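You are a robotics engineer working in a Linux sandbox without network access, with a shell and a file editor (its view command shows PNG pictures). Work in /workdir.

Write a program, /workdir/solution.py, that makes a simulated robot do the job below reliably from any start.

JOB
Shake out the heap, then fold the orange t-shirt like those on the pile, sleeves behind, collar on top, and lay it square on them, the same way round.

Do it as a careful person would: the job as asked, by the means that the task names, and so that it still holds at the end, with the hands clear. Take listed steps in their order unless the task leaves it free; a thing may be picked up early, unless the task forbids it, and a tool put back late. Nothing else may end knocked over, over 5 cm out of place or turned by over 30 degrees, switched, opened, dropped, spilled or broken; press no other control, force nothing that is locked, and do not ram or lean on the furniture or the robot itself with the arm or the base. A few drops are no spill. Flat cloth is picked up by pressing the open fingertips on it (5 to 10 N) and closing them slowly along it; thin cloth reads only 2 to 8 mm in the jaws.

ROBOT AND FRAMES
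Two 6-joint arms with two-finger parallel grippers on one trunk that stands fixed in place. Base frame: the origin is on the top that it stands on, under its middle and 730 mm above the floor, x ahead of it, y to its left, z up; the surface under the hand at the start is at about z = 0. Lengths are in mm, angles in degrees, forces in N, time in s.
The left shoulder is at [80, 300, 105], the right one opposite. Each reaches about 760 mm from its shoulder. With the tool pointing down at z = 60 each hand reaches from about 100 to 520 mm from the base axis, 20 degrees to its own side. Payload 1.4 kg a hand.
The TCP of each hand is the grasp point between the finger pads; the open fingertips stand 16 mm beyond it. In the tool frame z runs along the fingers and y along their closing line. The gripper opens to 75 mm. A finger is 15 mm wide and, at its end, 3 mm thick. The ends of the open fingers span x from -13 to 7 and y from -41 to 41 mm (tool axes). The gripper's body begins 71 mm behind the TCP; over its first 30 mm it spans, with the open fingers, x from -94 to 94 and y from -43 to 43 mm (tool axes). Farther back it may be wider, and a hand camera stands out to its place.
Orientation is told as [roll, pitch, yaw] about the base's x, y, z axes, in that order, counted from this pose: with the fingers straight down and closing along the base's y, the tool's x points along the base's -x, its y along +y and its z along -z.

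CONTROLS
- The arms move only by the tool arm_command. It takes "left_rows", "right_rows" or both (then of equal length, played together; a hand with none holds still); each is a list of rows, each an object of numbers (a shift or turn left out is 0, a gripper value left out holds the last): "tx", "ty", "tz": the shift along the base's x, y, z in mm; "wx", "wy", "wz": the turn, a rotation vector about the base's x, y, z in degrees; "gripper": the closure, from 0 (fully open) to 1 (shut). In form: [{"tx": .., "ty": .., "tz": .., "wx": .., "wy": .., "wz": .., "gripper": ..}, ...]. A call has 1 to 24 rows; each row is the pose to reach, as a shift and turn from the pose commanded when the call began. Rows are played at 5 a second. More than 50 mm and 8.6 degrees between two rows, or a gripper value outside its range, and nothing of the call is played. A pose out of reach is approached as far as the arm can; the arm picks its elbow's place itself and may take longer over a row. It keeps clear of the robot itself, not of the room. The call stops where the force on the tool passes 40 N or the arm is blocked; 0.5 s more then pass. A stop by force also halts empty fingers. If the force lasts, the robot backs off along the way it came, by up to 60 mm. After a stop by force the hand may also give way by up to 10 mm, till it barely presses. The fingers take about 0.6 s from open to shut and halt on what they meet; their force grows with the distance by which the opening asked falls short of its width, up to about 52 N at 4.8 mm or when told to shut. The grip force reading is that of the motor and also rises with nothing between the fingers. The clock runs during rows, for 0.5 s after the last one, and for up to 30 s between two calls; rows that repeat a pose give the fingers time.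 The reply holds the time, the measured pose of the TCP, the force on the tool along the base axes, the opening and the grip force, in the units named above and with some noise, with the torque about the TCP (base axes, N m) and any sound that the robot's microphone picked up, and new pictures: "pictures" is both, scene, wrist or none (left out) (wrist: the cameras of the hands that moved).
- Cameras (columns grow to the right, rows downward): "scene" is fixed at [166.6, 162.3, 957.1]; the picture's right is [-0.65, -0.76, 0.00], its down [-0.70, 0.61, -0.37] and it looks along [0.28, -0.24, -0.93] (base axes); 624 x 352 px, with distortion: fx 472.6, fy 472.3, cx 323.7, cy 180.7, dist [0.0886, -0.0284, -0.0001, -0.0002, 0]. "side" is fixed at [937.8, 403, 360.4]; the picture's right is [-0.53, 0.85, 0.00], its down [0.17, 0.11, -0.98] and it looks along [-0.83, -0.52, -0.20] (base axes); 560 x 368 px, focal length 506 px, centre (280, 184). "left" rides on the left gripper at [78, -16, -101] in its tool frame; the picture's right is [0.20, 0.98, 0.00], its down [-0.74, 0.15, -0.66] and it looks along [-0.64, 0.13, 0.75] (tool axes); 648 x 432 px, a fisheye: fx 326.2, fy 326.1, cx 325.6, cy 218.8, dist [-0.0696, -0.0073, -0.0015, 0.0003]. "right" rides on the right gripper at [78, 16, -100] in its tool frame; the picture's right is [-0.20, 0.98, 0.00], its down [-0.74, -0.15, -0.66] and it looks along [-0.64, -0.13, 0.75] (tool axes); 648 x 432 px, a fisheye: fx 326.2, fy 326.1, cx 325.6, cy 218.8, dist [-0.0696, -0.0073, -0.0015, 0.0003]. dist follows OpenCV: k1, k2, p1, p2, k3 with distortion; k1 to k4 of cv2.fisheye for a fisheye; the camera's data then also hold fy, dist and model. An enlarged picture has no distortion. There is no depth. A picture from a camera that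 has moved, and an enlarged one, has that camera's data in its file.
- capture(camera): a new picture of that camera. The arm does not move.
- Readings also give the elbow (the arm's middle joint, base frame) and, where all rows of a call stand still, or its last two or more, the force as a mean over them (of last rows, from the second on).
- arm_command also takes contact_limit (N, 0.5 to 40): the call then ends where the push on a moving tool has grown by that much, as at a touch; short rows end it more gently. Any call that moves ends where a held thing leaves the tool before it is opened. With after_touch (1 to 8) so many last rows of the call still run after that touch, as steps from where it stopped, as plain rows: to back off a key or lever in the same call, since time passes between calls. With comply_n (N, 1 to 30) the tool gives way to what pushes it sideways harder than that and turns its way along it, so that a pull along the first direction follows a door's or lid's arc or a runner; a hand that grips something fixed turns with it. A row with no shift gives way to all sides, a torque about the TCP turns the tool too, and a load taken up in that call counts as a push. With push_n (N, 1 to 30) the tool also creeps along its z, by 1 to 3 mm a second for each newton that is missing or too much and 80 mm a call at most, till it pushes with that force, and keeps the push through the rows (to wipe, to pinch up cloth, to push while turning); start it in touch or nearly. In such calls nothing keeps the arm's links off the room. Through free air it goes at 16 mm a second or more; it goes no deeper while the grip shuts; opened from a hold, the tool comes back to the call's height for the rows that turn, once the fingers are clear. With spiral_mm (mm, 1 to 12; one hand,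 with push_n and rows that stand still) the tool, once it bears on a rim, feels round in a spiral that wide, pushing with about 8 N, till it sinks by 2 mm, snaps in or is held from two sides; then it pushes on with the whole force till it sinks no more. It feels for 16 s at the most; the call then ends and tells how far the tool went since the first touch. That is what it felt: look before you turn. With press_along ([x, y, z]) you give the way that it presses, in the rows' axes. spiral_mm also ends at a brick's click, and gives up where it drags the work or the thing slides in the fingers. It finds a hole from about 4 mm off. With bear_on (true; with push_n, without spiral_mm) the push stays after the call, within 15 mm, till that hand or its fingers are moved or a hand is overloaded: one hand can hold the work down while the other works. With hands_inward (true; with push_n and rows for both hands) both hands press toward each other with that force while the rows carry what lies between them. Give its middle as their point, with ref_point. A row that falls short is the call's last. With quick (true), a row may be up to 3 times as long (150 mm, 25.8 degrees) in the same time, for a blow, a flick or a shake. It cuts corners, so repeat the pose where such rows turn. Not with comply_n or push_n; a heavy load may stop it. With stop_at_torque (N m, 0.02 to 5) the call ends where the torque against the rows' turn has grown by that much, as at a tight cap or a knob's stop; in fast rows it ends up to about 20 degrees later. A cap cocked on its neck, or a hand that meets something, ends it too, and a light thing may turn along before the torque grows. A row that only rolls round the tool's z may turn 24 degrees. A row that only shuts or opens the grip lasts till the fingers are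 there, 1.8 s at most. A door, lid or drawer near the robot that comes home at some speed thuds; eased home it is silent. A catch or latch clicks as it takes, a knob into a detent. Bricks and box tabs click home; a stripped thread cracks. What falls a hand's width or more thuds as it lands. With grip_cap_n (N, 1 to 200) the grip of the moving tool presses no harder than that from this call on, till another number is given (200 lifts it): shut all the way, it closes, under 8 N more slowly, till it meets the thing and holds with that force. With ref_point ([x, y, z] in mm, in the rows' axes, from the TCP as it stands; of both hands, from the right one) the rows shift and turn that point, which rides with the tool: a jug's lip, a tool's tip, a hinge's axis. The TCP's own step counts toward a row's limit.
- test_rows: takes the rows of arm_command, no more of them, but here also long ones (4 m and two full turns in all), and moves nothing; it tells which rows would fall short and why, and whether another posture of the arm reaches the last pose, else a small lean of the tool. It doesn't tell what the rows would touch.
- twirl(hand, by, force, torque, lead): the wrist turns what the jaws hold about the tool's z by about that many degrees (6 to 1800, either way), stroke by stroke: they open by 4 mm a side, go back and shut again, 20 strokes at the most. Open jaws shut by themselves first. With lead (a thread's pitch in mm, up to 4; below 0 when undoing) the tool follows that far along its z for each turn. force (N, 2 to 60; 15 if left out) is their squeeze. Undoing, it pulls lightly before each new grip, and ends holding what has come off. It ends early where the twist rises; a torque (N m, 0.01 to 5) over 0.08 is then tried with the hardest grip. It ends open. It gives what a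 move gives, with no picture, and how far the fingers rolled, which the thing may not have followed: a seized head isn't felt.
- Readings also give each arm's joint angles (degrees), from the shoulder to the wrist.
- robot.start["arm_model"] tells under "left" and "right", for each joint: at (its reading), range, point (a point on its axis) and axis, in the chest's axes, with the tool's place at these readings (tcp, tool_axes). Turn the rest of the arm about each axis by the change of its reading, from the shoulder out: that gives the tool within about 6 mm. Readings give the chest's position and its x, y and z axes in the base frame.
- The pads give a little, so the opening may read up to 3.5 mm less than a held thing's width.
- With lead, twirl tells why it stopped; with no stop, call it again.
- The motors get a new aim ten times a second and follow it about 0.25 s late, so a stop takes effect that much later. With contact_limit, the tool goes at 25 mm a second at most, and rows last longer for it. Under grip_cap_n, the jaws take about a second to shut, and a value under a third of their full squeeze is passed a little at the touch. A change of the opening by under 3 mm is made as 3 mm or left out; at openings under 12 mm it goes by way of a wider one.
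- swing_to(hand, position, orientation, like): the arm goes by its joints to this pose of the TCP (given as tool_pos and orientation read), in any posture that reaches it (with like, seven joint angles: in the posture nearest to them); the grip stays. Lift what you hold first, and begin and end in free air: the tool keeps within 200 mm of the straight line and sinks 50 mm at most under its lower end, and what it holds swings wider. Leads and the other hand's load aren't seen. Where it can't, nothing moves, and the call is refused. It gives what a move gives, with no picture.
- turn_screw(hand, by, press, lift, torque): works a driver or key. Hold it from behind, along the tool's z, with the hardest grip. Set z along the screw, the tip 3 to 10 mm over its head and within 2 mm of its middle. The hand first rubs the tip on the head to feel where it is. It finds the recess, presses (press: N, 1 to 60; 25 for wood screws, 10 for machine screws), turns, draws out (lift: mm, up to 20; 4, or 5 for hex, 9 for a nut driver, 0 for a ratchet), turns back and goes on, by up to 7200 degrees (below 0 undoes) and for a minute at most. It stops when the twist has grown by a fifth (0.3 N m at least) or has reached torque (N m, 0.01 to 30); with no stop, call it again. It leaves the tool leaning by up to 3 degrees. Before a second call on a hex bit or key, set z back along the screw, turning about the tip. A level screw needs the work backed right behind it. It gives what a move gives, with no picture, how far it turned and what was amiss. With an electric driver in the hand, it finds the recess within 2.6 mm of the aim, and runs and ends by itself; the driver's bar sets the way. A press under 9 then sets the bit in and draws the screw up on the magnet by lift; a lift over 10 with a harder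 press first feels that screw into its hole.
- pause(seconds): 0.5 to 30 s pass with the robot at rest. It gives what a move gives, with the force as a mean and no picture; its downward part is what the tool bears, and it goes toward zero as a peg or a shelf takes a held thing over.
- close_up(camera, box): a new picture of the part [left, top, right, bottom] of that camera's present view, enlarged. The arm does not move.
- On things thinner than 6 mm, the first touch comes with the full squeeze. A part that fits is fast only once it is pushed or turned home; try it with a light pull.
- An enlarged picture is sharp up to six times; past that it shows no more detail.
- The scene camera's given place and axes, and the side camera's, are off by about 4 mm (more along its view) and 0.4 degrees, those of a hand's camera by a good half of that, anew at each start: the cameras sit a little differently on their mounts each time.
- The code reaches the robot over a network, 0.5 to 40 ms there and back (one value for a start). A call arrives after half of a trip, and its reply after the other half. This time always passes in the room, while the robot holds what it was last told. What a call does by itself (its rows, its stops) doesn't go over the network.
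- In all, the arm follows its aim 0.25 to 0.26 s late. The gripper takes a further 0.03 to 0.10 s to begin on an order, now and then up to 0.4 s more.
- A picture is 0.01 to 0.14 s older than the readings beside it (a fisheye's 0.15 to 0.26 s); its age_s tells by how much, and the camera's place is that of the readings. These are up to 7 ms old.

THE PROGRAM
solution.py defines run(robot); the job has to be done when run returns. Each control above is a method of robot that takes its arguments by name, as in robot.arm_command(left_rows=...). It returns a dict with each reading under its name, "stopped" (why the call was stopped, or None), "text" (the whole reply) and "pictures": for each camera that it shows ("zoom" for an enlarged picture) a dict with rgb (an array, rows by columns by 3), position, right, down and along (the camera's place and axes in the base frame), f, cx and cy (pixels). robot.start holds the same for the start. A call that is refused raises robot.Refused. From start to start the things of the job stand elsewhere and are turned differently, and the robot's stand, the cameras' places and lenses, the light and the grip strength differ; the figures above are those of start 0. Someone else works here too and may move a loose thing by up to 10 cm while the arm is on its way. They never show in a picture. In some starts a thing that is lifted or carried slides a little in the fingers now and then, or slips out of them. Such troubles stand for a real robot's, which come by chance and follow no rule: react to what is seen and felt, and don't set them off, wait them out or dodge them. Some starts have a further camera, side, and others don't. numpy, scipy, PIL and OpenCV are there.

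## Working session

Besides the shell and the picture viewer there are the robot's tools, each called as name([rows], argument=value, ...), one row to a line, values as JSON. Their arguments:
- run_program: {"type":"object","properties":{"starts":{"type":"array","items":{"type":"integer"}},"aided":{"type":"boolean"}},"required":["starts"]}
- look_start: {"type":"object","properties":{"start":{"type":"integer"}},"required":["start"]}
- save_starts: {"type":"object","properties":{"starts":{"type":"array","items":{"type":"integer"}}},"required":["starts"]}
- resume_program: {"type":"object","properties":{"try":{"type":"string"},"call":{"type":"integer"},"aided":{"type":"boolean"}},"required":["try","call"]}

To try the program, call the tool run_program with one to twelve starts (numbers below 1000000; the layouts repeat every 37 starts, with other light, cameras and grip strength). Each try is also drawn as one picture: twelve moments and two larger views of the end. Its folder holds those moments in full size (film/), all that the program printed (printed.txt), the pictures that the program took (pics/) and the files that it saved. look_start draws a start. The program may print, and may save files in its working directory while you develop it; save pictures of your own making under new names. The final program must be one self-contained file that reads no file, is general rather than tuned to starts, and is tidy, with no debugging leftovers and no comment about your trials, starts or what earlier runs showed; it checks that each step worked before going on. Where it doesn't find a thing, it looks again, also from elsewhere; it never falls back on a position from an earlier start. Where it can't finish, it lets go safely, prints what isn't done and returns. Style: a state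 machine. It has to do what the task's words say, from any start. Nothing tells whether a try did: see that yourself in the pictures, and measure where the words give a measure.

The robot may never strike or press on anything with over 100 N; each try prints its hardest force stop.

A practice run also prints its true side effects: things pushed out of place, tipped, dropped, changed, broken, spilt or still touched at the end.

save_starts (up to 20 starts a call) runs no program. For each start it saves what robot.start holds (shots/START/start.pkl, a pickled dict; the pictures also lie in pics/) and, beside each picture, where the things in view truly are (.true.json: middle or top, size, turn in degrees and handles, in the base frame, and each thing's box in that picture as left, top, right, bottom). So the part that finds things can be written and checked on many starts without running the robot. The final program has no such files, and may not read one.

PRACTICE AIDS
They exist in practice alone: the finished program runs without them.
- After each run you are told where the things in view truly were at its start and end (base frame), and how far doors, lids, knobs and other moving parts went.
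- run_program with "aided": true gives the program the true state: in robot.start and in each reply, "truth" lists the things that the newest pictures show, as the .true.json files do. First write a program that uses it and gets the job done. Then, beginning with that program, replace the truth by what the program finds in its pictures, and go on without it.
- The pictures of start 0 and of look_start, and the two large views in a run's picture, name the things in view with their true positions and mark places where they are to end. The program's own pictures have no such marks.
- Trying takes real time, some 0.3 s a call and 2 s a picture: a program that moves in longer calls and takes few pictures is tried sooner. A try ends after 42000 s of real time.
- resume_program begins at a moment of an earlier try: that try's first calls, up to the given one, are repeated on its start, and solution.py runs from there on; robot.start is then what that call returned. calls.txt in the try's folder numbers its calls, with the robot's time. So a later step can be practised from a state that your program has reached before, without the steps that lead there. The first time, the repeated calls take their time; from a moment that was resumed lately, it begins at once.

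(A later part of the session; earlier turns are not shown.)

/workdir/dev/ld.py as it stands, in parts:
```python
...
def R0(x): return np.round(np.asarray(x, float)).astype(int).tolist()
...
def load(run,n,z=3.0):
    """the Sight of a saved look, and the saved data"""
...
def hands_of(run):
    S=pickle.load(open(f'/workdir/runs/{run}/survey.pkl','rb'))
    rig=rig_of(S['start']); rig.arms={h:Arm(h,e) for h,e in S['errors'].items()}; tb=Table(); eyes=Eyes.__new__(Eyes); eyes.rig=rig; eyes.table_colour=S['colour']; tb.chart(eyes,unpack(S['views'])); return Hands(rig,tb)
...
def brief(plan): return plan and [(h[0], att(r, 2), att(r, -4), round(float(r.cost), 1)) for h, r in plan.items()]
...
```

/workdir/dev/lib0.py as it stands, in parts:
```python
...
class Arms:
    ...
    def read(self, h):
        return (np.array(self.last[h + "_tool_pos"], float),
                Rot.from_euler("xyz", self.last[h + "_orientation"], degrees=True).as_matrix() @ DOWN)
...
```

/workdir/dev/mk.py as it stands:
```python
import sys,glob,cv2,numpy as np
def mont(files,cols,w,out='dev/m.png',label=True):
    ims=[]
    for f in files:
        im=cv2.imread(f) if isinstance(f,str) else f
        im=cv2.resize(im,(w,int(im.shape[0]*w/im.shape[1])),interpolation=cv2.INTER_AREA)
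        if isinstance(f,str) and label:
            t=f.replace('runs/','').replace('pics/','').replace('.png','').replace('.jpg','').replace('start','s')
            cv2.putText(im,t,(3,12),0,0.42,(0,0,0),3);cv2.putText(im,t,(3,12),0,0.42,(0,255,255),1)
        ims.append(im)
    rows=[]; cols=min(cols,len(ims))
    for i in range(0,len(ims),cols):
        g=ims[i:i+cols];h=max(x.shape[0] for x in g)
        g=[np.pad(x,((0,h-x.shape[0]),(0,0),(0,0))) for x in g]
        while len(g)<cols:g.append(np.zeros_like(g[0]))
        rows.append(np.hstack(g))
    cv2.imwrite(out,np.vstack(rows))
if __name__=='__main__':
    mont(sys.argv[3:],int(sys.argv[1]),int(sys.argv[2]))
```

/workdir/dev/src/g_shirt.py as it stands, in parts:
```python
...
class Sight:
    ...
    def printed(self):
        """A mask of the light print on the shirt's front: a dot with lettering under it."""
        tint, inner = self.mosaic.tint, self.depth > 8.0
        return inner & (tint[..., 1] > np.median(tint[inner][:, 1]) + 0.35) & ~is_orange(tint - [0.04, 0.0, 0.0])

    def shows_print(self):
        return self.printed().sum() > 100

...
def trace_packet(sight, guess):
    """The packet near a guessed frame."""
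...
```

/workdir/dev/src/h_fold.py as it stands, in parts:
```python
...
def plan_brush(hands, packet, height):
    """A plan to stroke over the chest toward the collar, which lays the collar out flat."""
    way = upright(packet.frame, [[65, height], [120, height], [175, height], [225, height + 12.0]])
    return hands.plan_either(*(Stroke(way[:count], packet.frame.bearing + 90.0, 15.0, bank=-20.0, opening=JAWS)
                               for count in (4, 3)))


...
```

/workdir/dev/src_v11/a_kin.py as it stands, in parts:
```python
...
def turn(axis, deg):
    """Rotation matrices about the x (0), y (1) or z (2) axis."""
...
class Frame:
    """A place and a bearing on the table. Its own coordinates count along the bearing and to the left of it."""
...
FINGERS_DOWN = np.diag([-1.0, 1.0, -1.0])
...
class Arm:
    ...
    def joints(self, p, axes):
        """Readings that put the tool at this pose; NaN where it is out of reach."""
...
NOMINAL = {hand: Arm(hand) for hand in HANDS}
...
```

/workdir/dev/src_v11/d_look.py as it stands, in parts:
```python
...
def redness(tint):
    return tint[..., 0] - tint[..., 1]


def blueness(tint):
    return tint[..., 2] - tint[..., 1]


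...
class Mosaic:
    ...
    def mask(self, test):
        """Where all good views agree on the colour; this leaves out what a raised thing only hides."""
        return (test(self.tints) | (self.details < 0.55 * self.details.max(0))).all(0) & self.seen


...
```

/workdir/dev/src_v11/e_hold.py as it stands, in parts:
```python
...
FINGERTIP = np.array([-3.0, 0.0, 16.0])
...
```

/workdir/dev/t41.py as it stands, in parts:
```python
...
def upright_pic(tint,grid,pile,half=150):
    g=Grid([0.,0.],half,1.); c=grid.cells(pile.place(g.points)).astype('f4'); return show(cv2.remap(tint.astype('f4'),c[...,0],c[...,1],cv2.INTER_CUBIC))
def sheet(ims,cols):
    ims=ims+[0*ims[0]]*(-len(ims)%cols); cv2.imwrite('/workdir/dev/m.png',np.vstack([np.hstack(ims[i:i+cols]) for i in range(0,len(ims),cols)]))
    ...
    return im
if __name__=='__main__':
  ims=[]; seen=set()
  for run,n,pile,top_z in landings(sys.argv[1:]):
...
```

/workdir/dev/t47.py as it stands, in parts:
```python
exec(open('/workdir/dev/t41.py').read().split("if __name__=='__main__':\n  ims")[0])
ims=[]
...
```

View /workdir/dev/m.png

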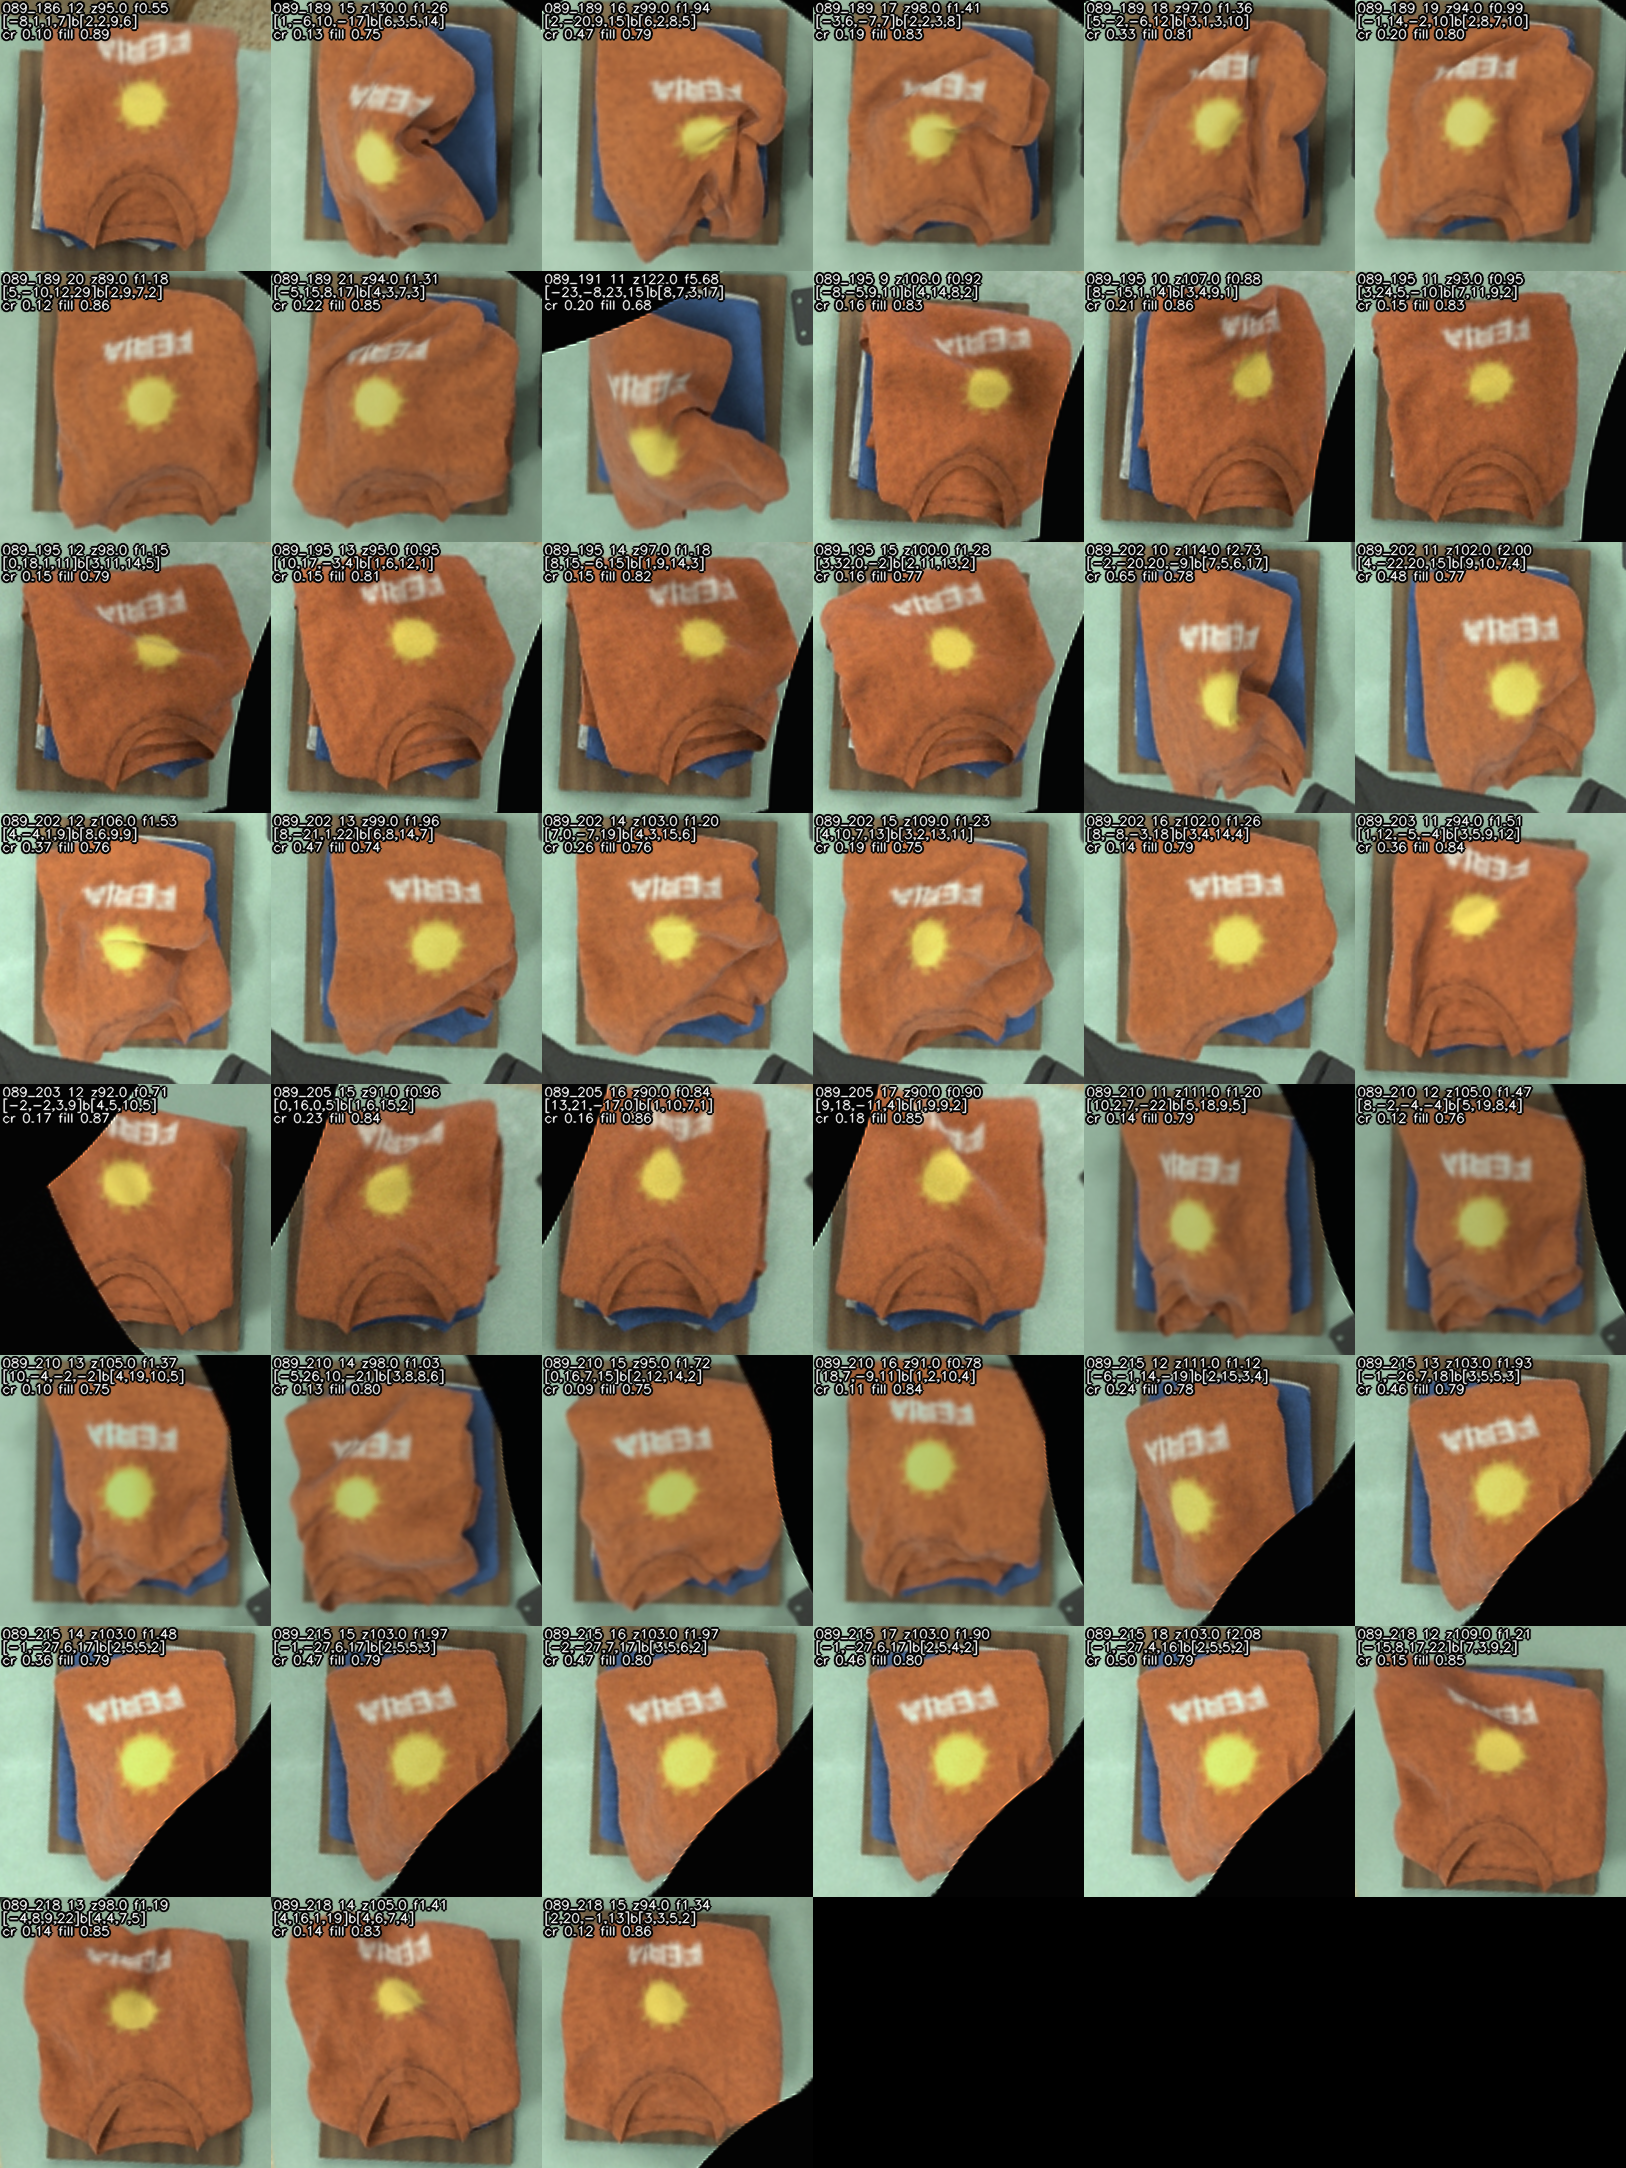

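```bash
cd /workdir; for s in 186 203 205 195 218 189 191 202 210 215; do echo $s $(grep -Ev "^  #|^LOOK" runs/089_start$s/log.txt | grep -B1 -m1 "stack -> SQU" | head -1) $(grep -B1 -m1 "stack -> SQU" runs/089_start$s/log.txt >/dev/null; grep -B2 -m1 "stack -> SQU" runs/089_start$s/log.txt | head -1 | cut -c42-); done; for s in 186 203 205 195 218 189 191 202 210 215 192 217; do echo $s $(grep -Ev "^  #|^LOOK" runs/089_start$s/log.txt | grep -B1 -m1 "fold_sides -> FOLD_IN" | head -1 | tr -d ',') $(grep -Ev "^  #|^LOOK" runs/089_start$s/log.txt | grep -m2 "^PACKET" | cut -d' ' -f5-); done; grep -n "STATE" runs/089_start195/log.txt; python3 dev/mk.py 6 270 runs/089_start192/v1[1-5].jpg runs/089_start217/v09.jpg runs/089_start218/v09.jpg runs/089_start218/v1[01].jpg runs/089_start195/v0[678].jpg
```

```text
186 PINCH [('l', (0, -50, 0), (0, -30, -15), 29.7), ('r', (0, -20, 0), (0, -20, 0), 1.7)] [6, 6] l [424, 218, 74] F[0, -2, 1] w8.3 r [435, 119, 88] F[-3, 1, 0] w9.9
203 PINCH [('r', (0, 0, 0), (0, 0, 15), 4.4), ('l', (0, -20, 0), (0, -20, 0), 2.7)] [6, 6] l [321, 254, 84] F[-1, -3, 3] w8.4 r [340, 154, 88] F[-2, 2, 0] w7.8
205 PINCH [('l', (0, -30, 0), (0, -30, 0), 5.7), ('r', (0, -10, 0), (0, -10, 0), 0.4)] [6, 6] l [393, 230, 82] F[-1, -2, 2] w8.2 r [404, 122, 91] F[-3, 0, 0] w8.2
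195 PINCH [('r', (0, -20, 0), (0, -20, 0), 3.6), ('l', (0, -10, 0), (0, 0, 0), 4.0)] [6, 38] l [517, 177, 90] F[-4, -2, -1] w4.8 r [516, 50, 101] F[-2, 0, 0] w7.2
218 PINCH [('l', (0, 0, 0), (0, -10, -15), 8.9), ('r', (0, -30, 0), (0, -30, 0), 3.8)] [22, 6] l [532, 227, 83] F[-4, -1, 1] w4.0 r [503, 66, 81] F[0, 1, 0] w6.8
189 PINCH [('l', (0, -10, 0), (0, -20, 45), 31.6)] [0] l [-116, 261, 197] F[0, 0, 1] w9.1 r [176, -504, 338] F[1, 1, 0] w0.0
191 PINCH [('r', (0, -20, 0), (0, 0, 30), 27.3)] [0] l [178, 502, 345] F[0, 0, 0] w0.0 r [128, -519, 201] F[0, 0, 1] w7.9
202 PINCH [('r', (0, -10, 0), (0, 0, 30), 19.1)] [0] l [182, 504, 342] F[1, 0, 0] w0.0 r [194, -543, 205] F[1, 0, 0] w9.9
210 PINCH [('l', (0, -10, 0), (0, -20, 15), 12.7)] [0] l [-148, 178, 205] F[0, 0, 0] w7.6 r [176, -502, 341] F[0, 1, -1] w0.0
215 PINCH [('l', (0, -20, 0), (0, -20, 15), 7.7)] [0] l [-177, 144, 206] F[1, 0, 0] w9.9 r [177, -502, 339] F[-1, 0, -1] w0.0
186 BODY [187 -301] 17 len 413 k 2.5 [80 84 89 90 90 86 85] [80 85 89 90 88 84 82] [193, 190] short 14 fill 0.94 [219, 189] short -2 fill 0.91
203 BODY [141 -223] 14 len 407 k 2.2 [80 82 83 83 86 83 80] [80 79 77 86 86 89 87] [201, 181] short -9 fill 0.85 [213, 181] short -10 fill 0.85
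205 BODY [149 -254] 10 len 408 k 2.5 [79 80 83 86 81 82 85] [78 81 79 79 79 79 77] [225, 191] short 3 fill 0.90 [226, 191] short 2 fill 0.90
195 BODY [247 -428] 39 len 401 k 3.7 [81 77 72 70 78 83 81] [80 84 87 84 82 76 79] [240, 193] short -4 fill 0.90 [242, 190] short -10 fill 0.91
218 BODY [227 -361] 35 len 402 k 2.8 [76 82 83 83 93 92 90] [78 81 90 94 97 98 94] [242, 206] short -7 fill 0.91 [241, 208] short 0 fill 0.90
189 BODY [156 260] -22 len 402 k 2.5 [76 80 83 88 88 89 85] [76 75 70 74 81 88 92] [245, 195] short 2 fill 0.92 [242, 194] short 7 fill 0.92
191 BODY [211 -306] 35 len 405 k 3.5 [74 81 84 88 88 87 87] [75 79 86 82 84 84 88] [229, 200] short 26 fill 0.84 [234, 200] short -2 fill 0.93
202 BODY [215 -243] 27 len 399 k 2.1 [78 82 88 88 85 86 87] [78 77 82 83 81 79 79] [240, 181] short -6 fill 0.93 [240, 181] short -4 fill 0.94
210 BODY [189 259] -29 len 399 k 3.7 [77 82 85 84 82 75 68] [77 81 85 89 90 90 90] [228, 176] short 6 fill 0.91 [233, 180] short 0 fill 0.92
215 BODY [205 241] -41 len 404 k 3.8 [73 79 82 82 81 78 82] [75 76 78 83 77 75 73] [231, 183] short 7 fill 0.86 [234, 186] short 8 fill 0.86
192 BODY [149 -267] 17 len 398 k 1.9 [77 76 78 73 76 84 79] [76 81 85 82 82 82 80] [192, 180] short 142 fill 0.72 [192, 180] short 142 fill 0.72
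217 BODY [133 -7] 30 len 406 k 3.4 [81 89 94 99 102 98 94] [82 76 69 56 54 57 60] [229, 190] short -3 fill 0.91 [218, 192] short 20 fill 0.87
43:STATE survey -> SHAKE_OUT call 78 t 83 real 136 cpu 3.1
89:STATE shake_out -> FOLD_SIDES call 124 t 170 real 1073 cpu 1.5
140:STATE fold_sides -> FOLD_IN_HALF call 173 t 268 real 1612 cpu 0.3
151:STATE fold_in_half -> SMOOTH call 180 t 289 real 1883 cpu 0.8
165:STATE smooth -> STACK call 195 t 313 real 1954 cpu 0.2
179:STATE stack -> SQUARE_UP call 207 t 338 real 2387 cpu 2.5
286:STATE square_up -> SHAKE_OUT call 308 t 524 real 4224 cpu 0.4
```

View /workdir/dev/m.png

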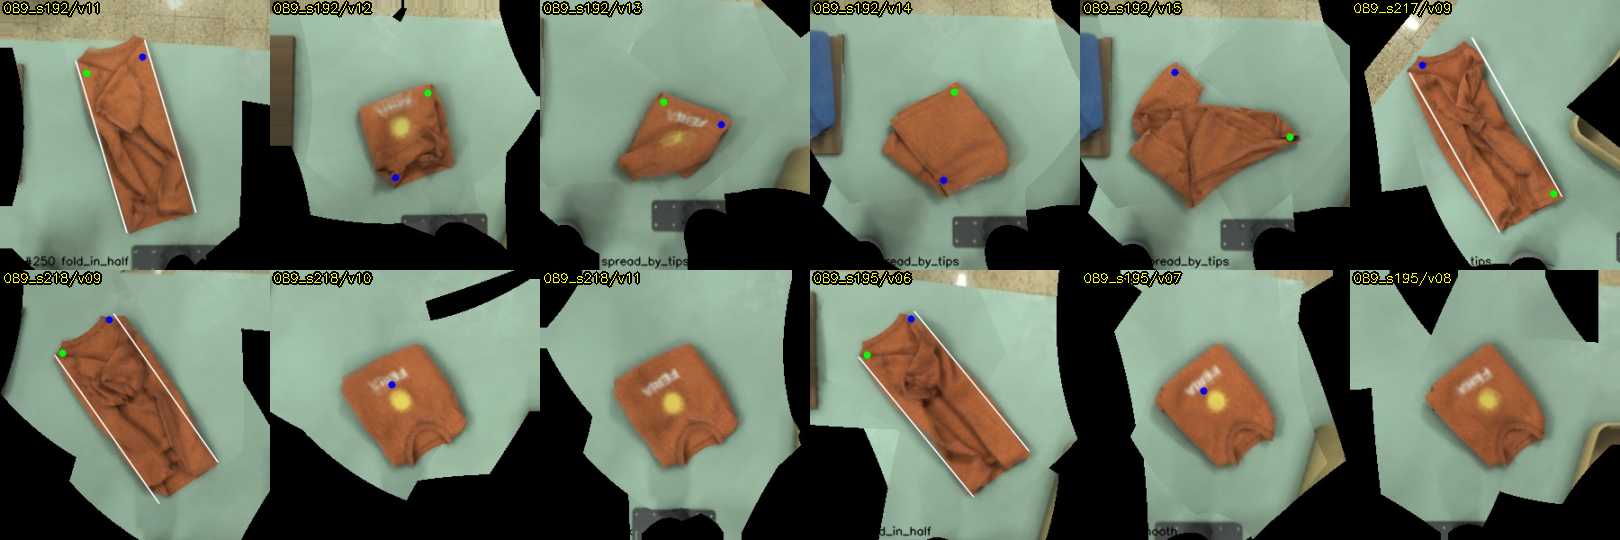

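```bash
cd /workdir; for s in 148 149 158 163 174 181; do echo $s $(grep -B2 -m1 "stack -> SQU" runs/075_start$s/log.txt | head -1 | grep -o "w[0-9.]*[0-9]"); done; grep WIDTHS runs/076*/log.txt; for s in 195 218 186; do grep -B5 -m1 "stack -> SQU" runs/089_start$s/log.txt | head -4 | cut -c1-130; done; cat > dev/t50.py <<'EOF'
exec(open('/workdir/dev/t41.py').read().split("if __name__=='__main__':\n  ims")[0])
s,D=load('089_start192',12,10.); m=s.mosaic; f=Frame(s.points.mean(0),16.)
ims=[upright_pic(t,m.grid,f,135) for t in m.tints]+[upright_pic(np.repeat(k[...,None]-1.,3,2),m.grid,f,135) for k in (m.mask(is_orange),s.mask,s.printed())]
print(s.printed().sum(), np.percentile(redness(m.tint)[s.mask],[5,50,95])); sheet(ims,6)
EOF
python3 dev/t50.py
```

```text
148 w8.0 w6.8
149 w8.2 w7.8
158 w7.5 w7.3
163 w8.4 w7.6
174 w8.2 w6.2
181 w4.9 w7.8
WIDTHS [8.0, 9.2]
  #203 t=327.6 (+1.5, 2 rows, real 2083) l [297, -302, 34] F[0, 2, 7] w6.2 r [391, -400, 25] F[-1, 1, 8] w7.4  
  #204 t=328.5 (+0.9, 2 rows, real 2117) l [299, -302, 41] F[0, 3, 1] w6.2 r [392, -401, 29] F[-1, 1, 1] w7.4  
  #205 t=333.9 (+5.4, 24 rows, real 2276) l [464, 172, 161] F[-2, -2, -1] w4.8 r [464, 44, 172] F[-1, -1, -2] w7.2  
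  #206 t=335.8 (+1.9, 7 rows, real 2337) l [517, 177, 90] F[-4, -2, -1] w4.8 r [516, 50, 101] F[-2, 0, 0] w7.2  
  #244 t=415.2 (+1.5, 2 rows, real 3208) l [282, -247, 35] F[-1, 0, 8] w4.2 r [374, -354, 21] F[0, 2, 12] w7.3  
  #245 t=416.1 (+0.9, 2 rows, real 3240) l [282, -248, 42] F[2, -4, 0] w4.1 r [376, -356, 22] F[1, 1, 5] w7.2  
  #246 t=421.5 (+5.4, 24 rows, real 3388) l [469, 203, 149] F[-1, -2, -1] w4.0 r [454, 38, 149] F[-2, -1, -1] w6.8  
  #247 t=424.4 (+2.9, 12 rows, real 3484) l [532, 227, 83] F[-4, -1, 1] w4.0 r [503, 66, 81] F[0, 1, 0] w6.8  
  #253 t=439.5 (+2.8, 9 rows, real 3269) l [309, -204, 23] F[1, -3, 9] w8.7 r [329, -301, 22] F[1, 2, 9] w9.9  
  #254 t=440.6 (+1.1, 1 rows, real 3305) l [310, -204, 31] F[2, -6, 2] w8.7 r [329, -300, 24] F[-1, 3, 4] w9.9  
  #255 t=445.9 (+5.3, 24 rows, real 3497) l [372, 211, 144] F[2, -5, 0] w8.3 r [383, 110, 157] F[-2, 3, 0] w9.9  
  #256 t=448.2 (+2.3, 9 rows, real 3608) l [424, 218, 74] F[0, -2, 1] w8.3 r [435, 119, 88] F[-3, 1, 0] w9.9  
427 [0.4 0.7 0.8]
```

View /workdir/dev/m.png

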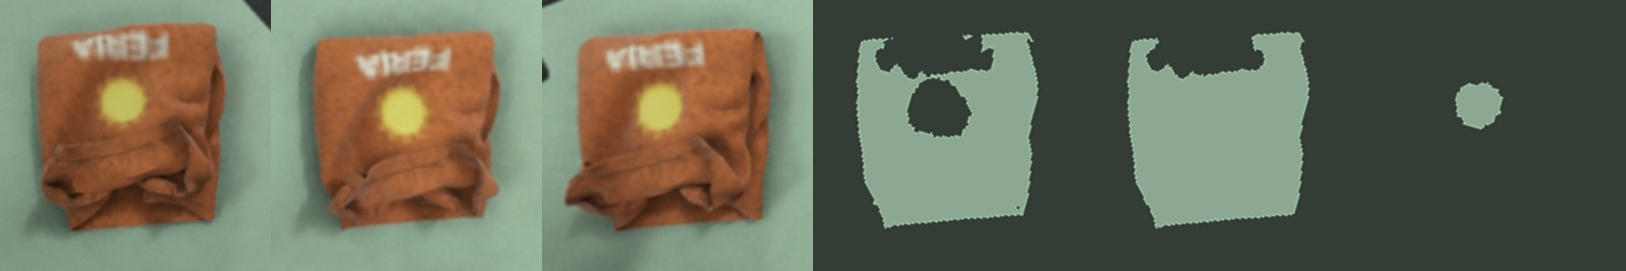

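```bash
cd /workdir/dev; grep -n "JOINT_LOW" src/a_kin.py | head -2; cat > t51.py <<'EOF'
exec(open('/workdir/dev/ld.py').read())
A=NOMINAL['left']
for r in (110,150,180,235,290,350,420):
    out=[]
    for tilt in (0,10,15,20,30):
        ax=turn(1,-tilt)@FINGERS_DOWN; zs=np.arange(0,400,5.); q=A.joints(np.c_[0*zs+A.foot[0]+r,0*zs+300,zs]-ax@FINGERTIP,np.tile(ax,(len(zs),1,1))); ok=~np.isnan(q[:,0]); out.append(ok.any() and int(zs[ok].max()))
    print(r,out)
s,D=load('089_start192',12,10.); H=hands_of('089_start192'); p=trace_packet(s,Frame(np.array([366.,-189.]),196.)); print(p.frame,brief(plan_brush(H,p,22.)),s.shows_print())
for run,n in (('089_start192',12),('089_start195',8),('089_start218',11),('075_start163',10),('089_start205',14)):
    s,D=load(run,n,10.); print(R0(100*np.percentile(blueness(s.mosaic.tint)[s.printed()],[5,20,35,50,65,80,95])))
EOF
python3 t51.py; grep -Ev "^  #" ../runs/089_start192/log.txt | grep -A7 "fold_in_half -> SM" | cut -c1-110
```

```text
87:JOINT_LOW = np.array([-144.0, -60.0, 30.0, -84.0, 12.0, -114.0])
166:        return np.where(((q > JOINT_LOW) & (q < JOINT_HIGH)).all(-1, keepdims=True), q, np.nan)
110 [120, 140, 150, 160, 190]
150 [135, 165, 175, 195, 230]
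180 [145, 175, 190, 210, 250]
235 [150, 185, 205, 225, 270]
290 [140, 185, 210, 235, 280]
350 [120, 175, 200, 225, 280]
420 [65, 135, 170, 200, 260]
Frame(origin=array([ 366.8, -189.5]), bearing=np.float64(195.4458126224774)) [('r', (0, 0, 0), (0, 10, -15), 4.6)] True
[-57, -55, -54, -53, -52, -51, -47]
[-67, -65, -60, -13, -6, -1, 2]
[-66, -65, -62, -55, -5, -1, 2]
STATE fold_in_half -> SMOOTH call 255 t 448 real 3729 cpu 0.8
PACKET [366, -189] 195.9 [192, 180] short 142 fill 0.72
STATE smooth -> STACK call 262 t 457 real 3741 cpu 0.2
PACKET [366, -189] 195.8 [192, 180] short 142 fill 0.72
STATE stack -> SHAKE_OUT call 262 t 457 real 3741 cpu 0.0
LOOK 12 12 #262 spread_by_tips  call 262 area 24884 {'own_corners': [[207, -247, 11], [227, -210, 18], [301, -
PINCH [('l', (-30, -30, 0), (-30, -10, 0), 8.2), ('r', (0, 0, 0), (0, 0, 0), 4.4)] [0, 0]
LAYDOWN span 273 [220, -240, 10] run 450 pull 7 TrueTraceback (most recent call last):
  File "/workdir/dev/t51.py", line 10, in <module>
    s,D=load(run,n,10.); print(R0(100*np.percentile(blueness(s.mosaic.tint)[s.printed()],[5,20,35,50,65,80,95])))
                                      ~~~~~~~~~~~~~^^^^^^^^^^^^^^^^^^^^^^^^^^^^^^^^^^^^^^^^^^^^^^^^^^^^^^^^^^^^
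    return _quantile_unchecked(
        a, q, axis, out, overwrite_input, method, keepdims, weights)
    return _ureduce(a,
                    func=_quantile_ureduce_func,
    ...<5 lines>...
                    overwrite_input=overwrite_input,
                    method=method)
    r = func(a, **kwargs)
    result = _quantile(arr,
                       quantiles=q,
    ...<2 lines>...
                       out=out,
                       weights=wgt)
    slices_having_nans = np.isnan(arr[-1, ...])
                                  ~~~^^^^^^^^^
IndexError: index -1 is out of bounds for axis 0 with size 0
```

```bash
cd /workdir; ls; ls dev dev/src; wc dev/src/*; ls tries | tail -30
```

```text
dev
log.txt
pics
runs
shots
solution.py
start0
dev:
ba.py
ba16.pkl
ba2.py
ba28.pkl
ba31.pkl
ba8.pkl
balls.pkl
build.py
cal12.pkl
cal20.pkl
cal25.pkl
cal3.pkl
cal31.pkl
cal33.pkl
cal4.pkl
cal6.pkl
cam.py
cf0.py
cf1.py
cf2.py
cf3.py
col.py
coll.pkl
coll2.pkl
e1.py
e2.py
e3.py
e4.py
e5.py
e6.py
ed.py
f1.py
f2.py
f3.py
f4.py
f5.py
fake.py
fin.py
fl.py
g1.py
g2.py
g3.py
g4.py
g5.py
g6.py
gl.py
h1.py
h2.py
h3.py
hook.py
hv.py
k1.py
kin0.py
last.py
last.sh
ld.py
lib0.py
look.py
look2.py
m.png
m0.png
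m0.py
m1.png
m1.py
m12.png
m2.py
m24.png
m3.py
m36.png
m4.py
m5.py
mk.py
mont.py
mont2.py
pk.py
pool.pkl
pool.py
pool2.pkl
r.sh
rows.py
s2.py
sh.sh
src
src_v1
src_v10
src_v11
src_v2
src_v3
src_v4
src_v5
src_v6
src_v7
src_v8
src_v9
sum.py
surv.py
survey.txt
t.py
t1.py
t10.py
t11.py
t12.py
t13.py
t14.py
t15.py
t16.py
t17.py
t18.py
t19.py
t2.py
t20.py
t21.py
t22.py
t23.py
t24.py
t25.py
t26.py
t27.py
t28.py
t29.py
t3.py
t30.py
t31.py
t32.py
t33.py
t34.py
t35.py
t36.py
t37.py
t38.py
t39.py
t4.py
t40.py
t41.py
t42.py
t43.py
t44.py
t45.py
t46.py
t47.py
t48.py
t49.py
t5.py
t50.py
t51.py
t6.py
t7.py
t8.py
t9.py
tcal.py
tfake.py
trace.py
tres.py
x0.py
x1.py
x2.py

dev/src:
a_kin.py
b_cam.py
c_rig.py
d_look.py
e_hold.py
f_spread.py
g_shirt.py
h_fold.py
j_job.py
  209  1204  8703 dev/src/a_kin.py
  148   938  7803 dev/src/b_cam.py
  156   912  8206 dev/src/c_rig.py
  164   953  8050 dev/src/d_look.py
  250  1507 13165 dev/src/e_hold.py
  171  1167  9249 dev/src/f_spread.py
  307  1884 16036 dev/src/g_shirt.py
  140  1035  8420 dev/src/h_fold.py
  308  1385 14394 dev/src/j_job.py
 1853 10985 94026 totalls: cannot access 'tries': No such file or directory
```

```bash
cd /workdir; wc dev/src/*; ls runs | tail -15; cat dev/build.py
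```

```text
  209  1204  8703 dev/src/a_kin.py
  148   938  7803 dev/src/b_cam.py
  156   912  8206 dev/src/c_rig.py
  164   953  8050 dev/src/d_look.py
  250  1507 13165 dev/src/e_hold.py
  171  1167  9249 dev/src/f_spread.py
  307  1884 16036 dev/src/g_shirt.py
  140  1035  8420 dev/src/h_fold.py
  308  1385 14394 dev/src/j_job.py
 1853 10985 94026 total
086_start148
087_start148
088_start148
089_start186
089_start189
089_start191
089_start192
089_start195
089_start202
089_start203
089_start205
089_start210
089_start215
089_start217
089_start218
"""build.py EXPERIMENT [RUN whose survey is embedded]"""
import sys,glob,pickle,zlib,base64,numpy as np
src=''.join(open(f).read() for f in sorted(glob.glob('/workdir/dev/src/*.py')))
if len(sys.argv)>1: src+=open('/workdir/dev/hook.py').read()+''.join(open(f'/workdir/dev/{e}.py').read() for e in sys.argv[1].split(','))
if len(sys.argv)>2:
    S=pickle.load(open(f'/workdir/runs/{sys.argv[2]}/survey.pkl','rb')); L=lambda v:np.asarray(v).tolist()
    D=dict(pictures={h:{k:L(v) for k,v in S['start']['pictures'][h].items() if k!='rgb'} for h in('left','right')},truth=S['truth'],pose={k:L(v) for k,v in S['start'].items() if k.endswith(('tool_pos','orientation'))},errors={h:L(e) for h,e in S['errors'].items()},colour={h:L(e) for h,e in S['colour'].items()},
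        table={k:np.clip(v,-200,200).astype('i2').tobytes() for k,v in S['table'].items()})
    src+='STATE = %r\n'%base64.b85encode(zlib.compress(pickle.dumps(D,4),9))
open('/workdir/solution.py','w').write(src.rstrip('\n')+'\n')
```

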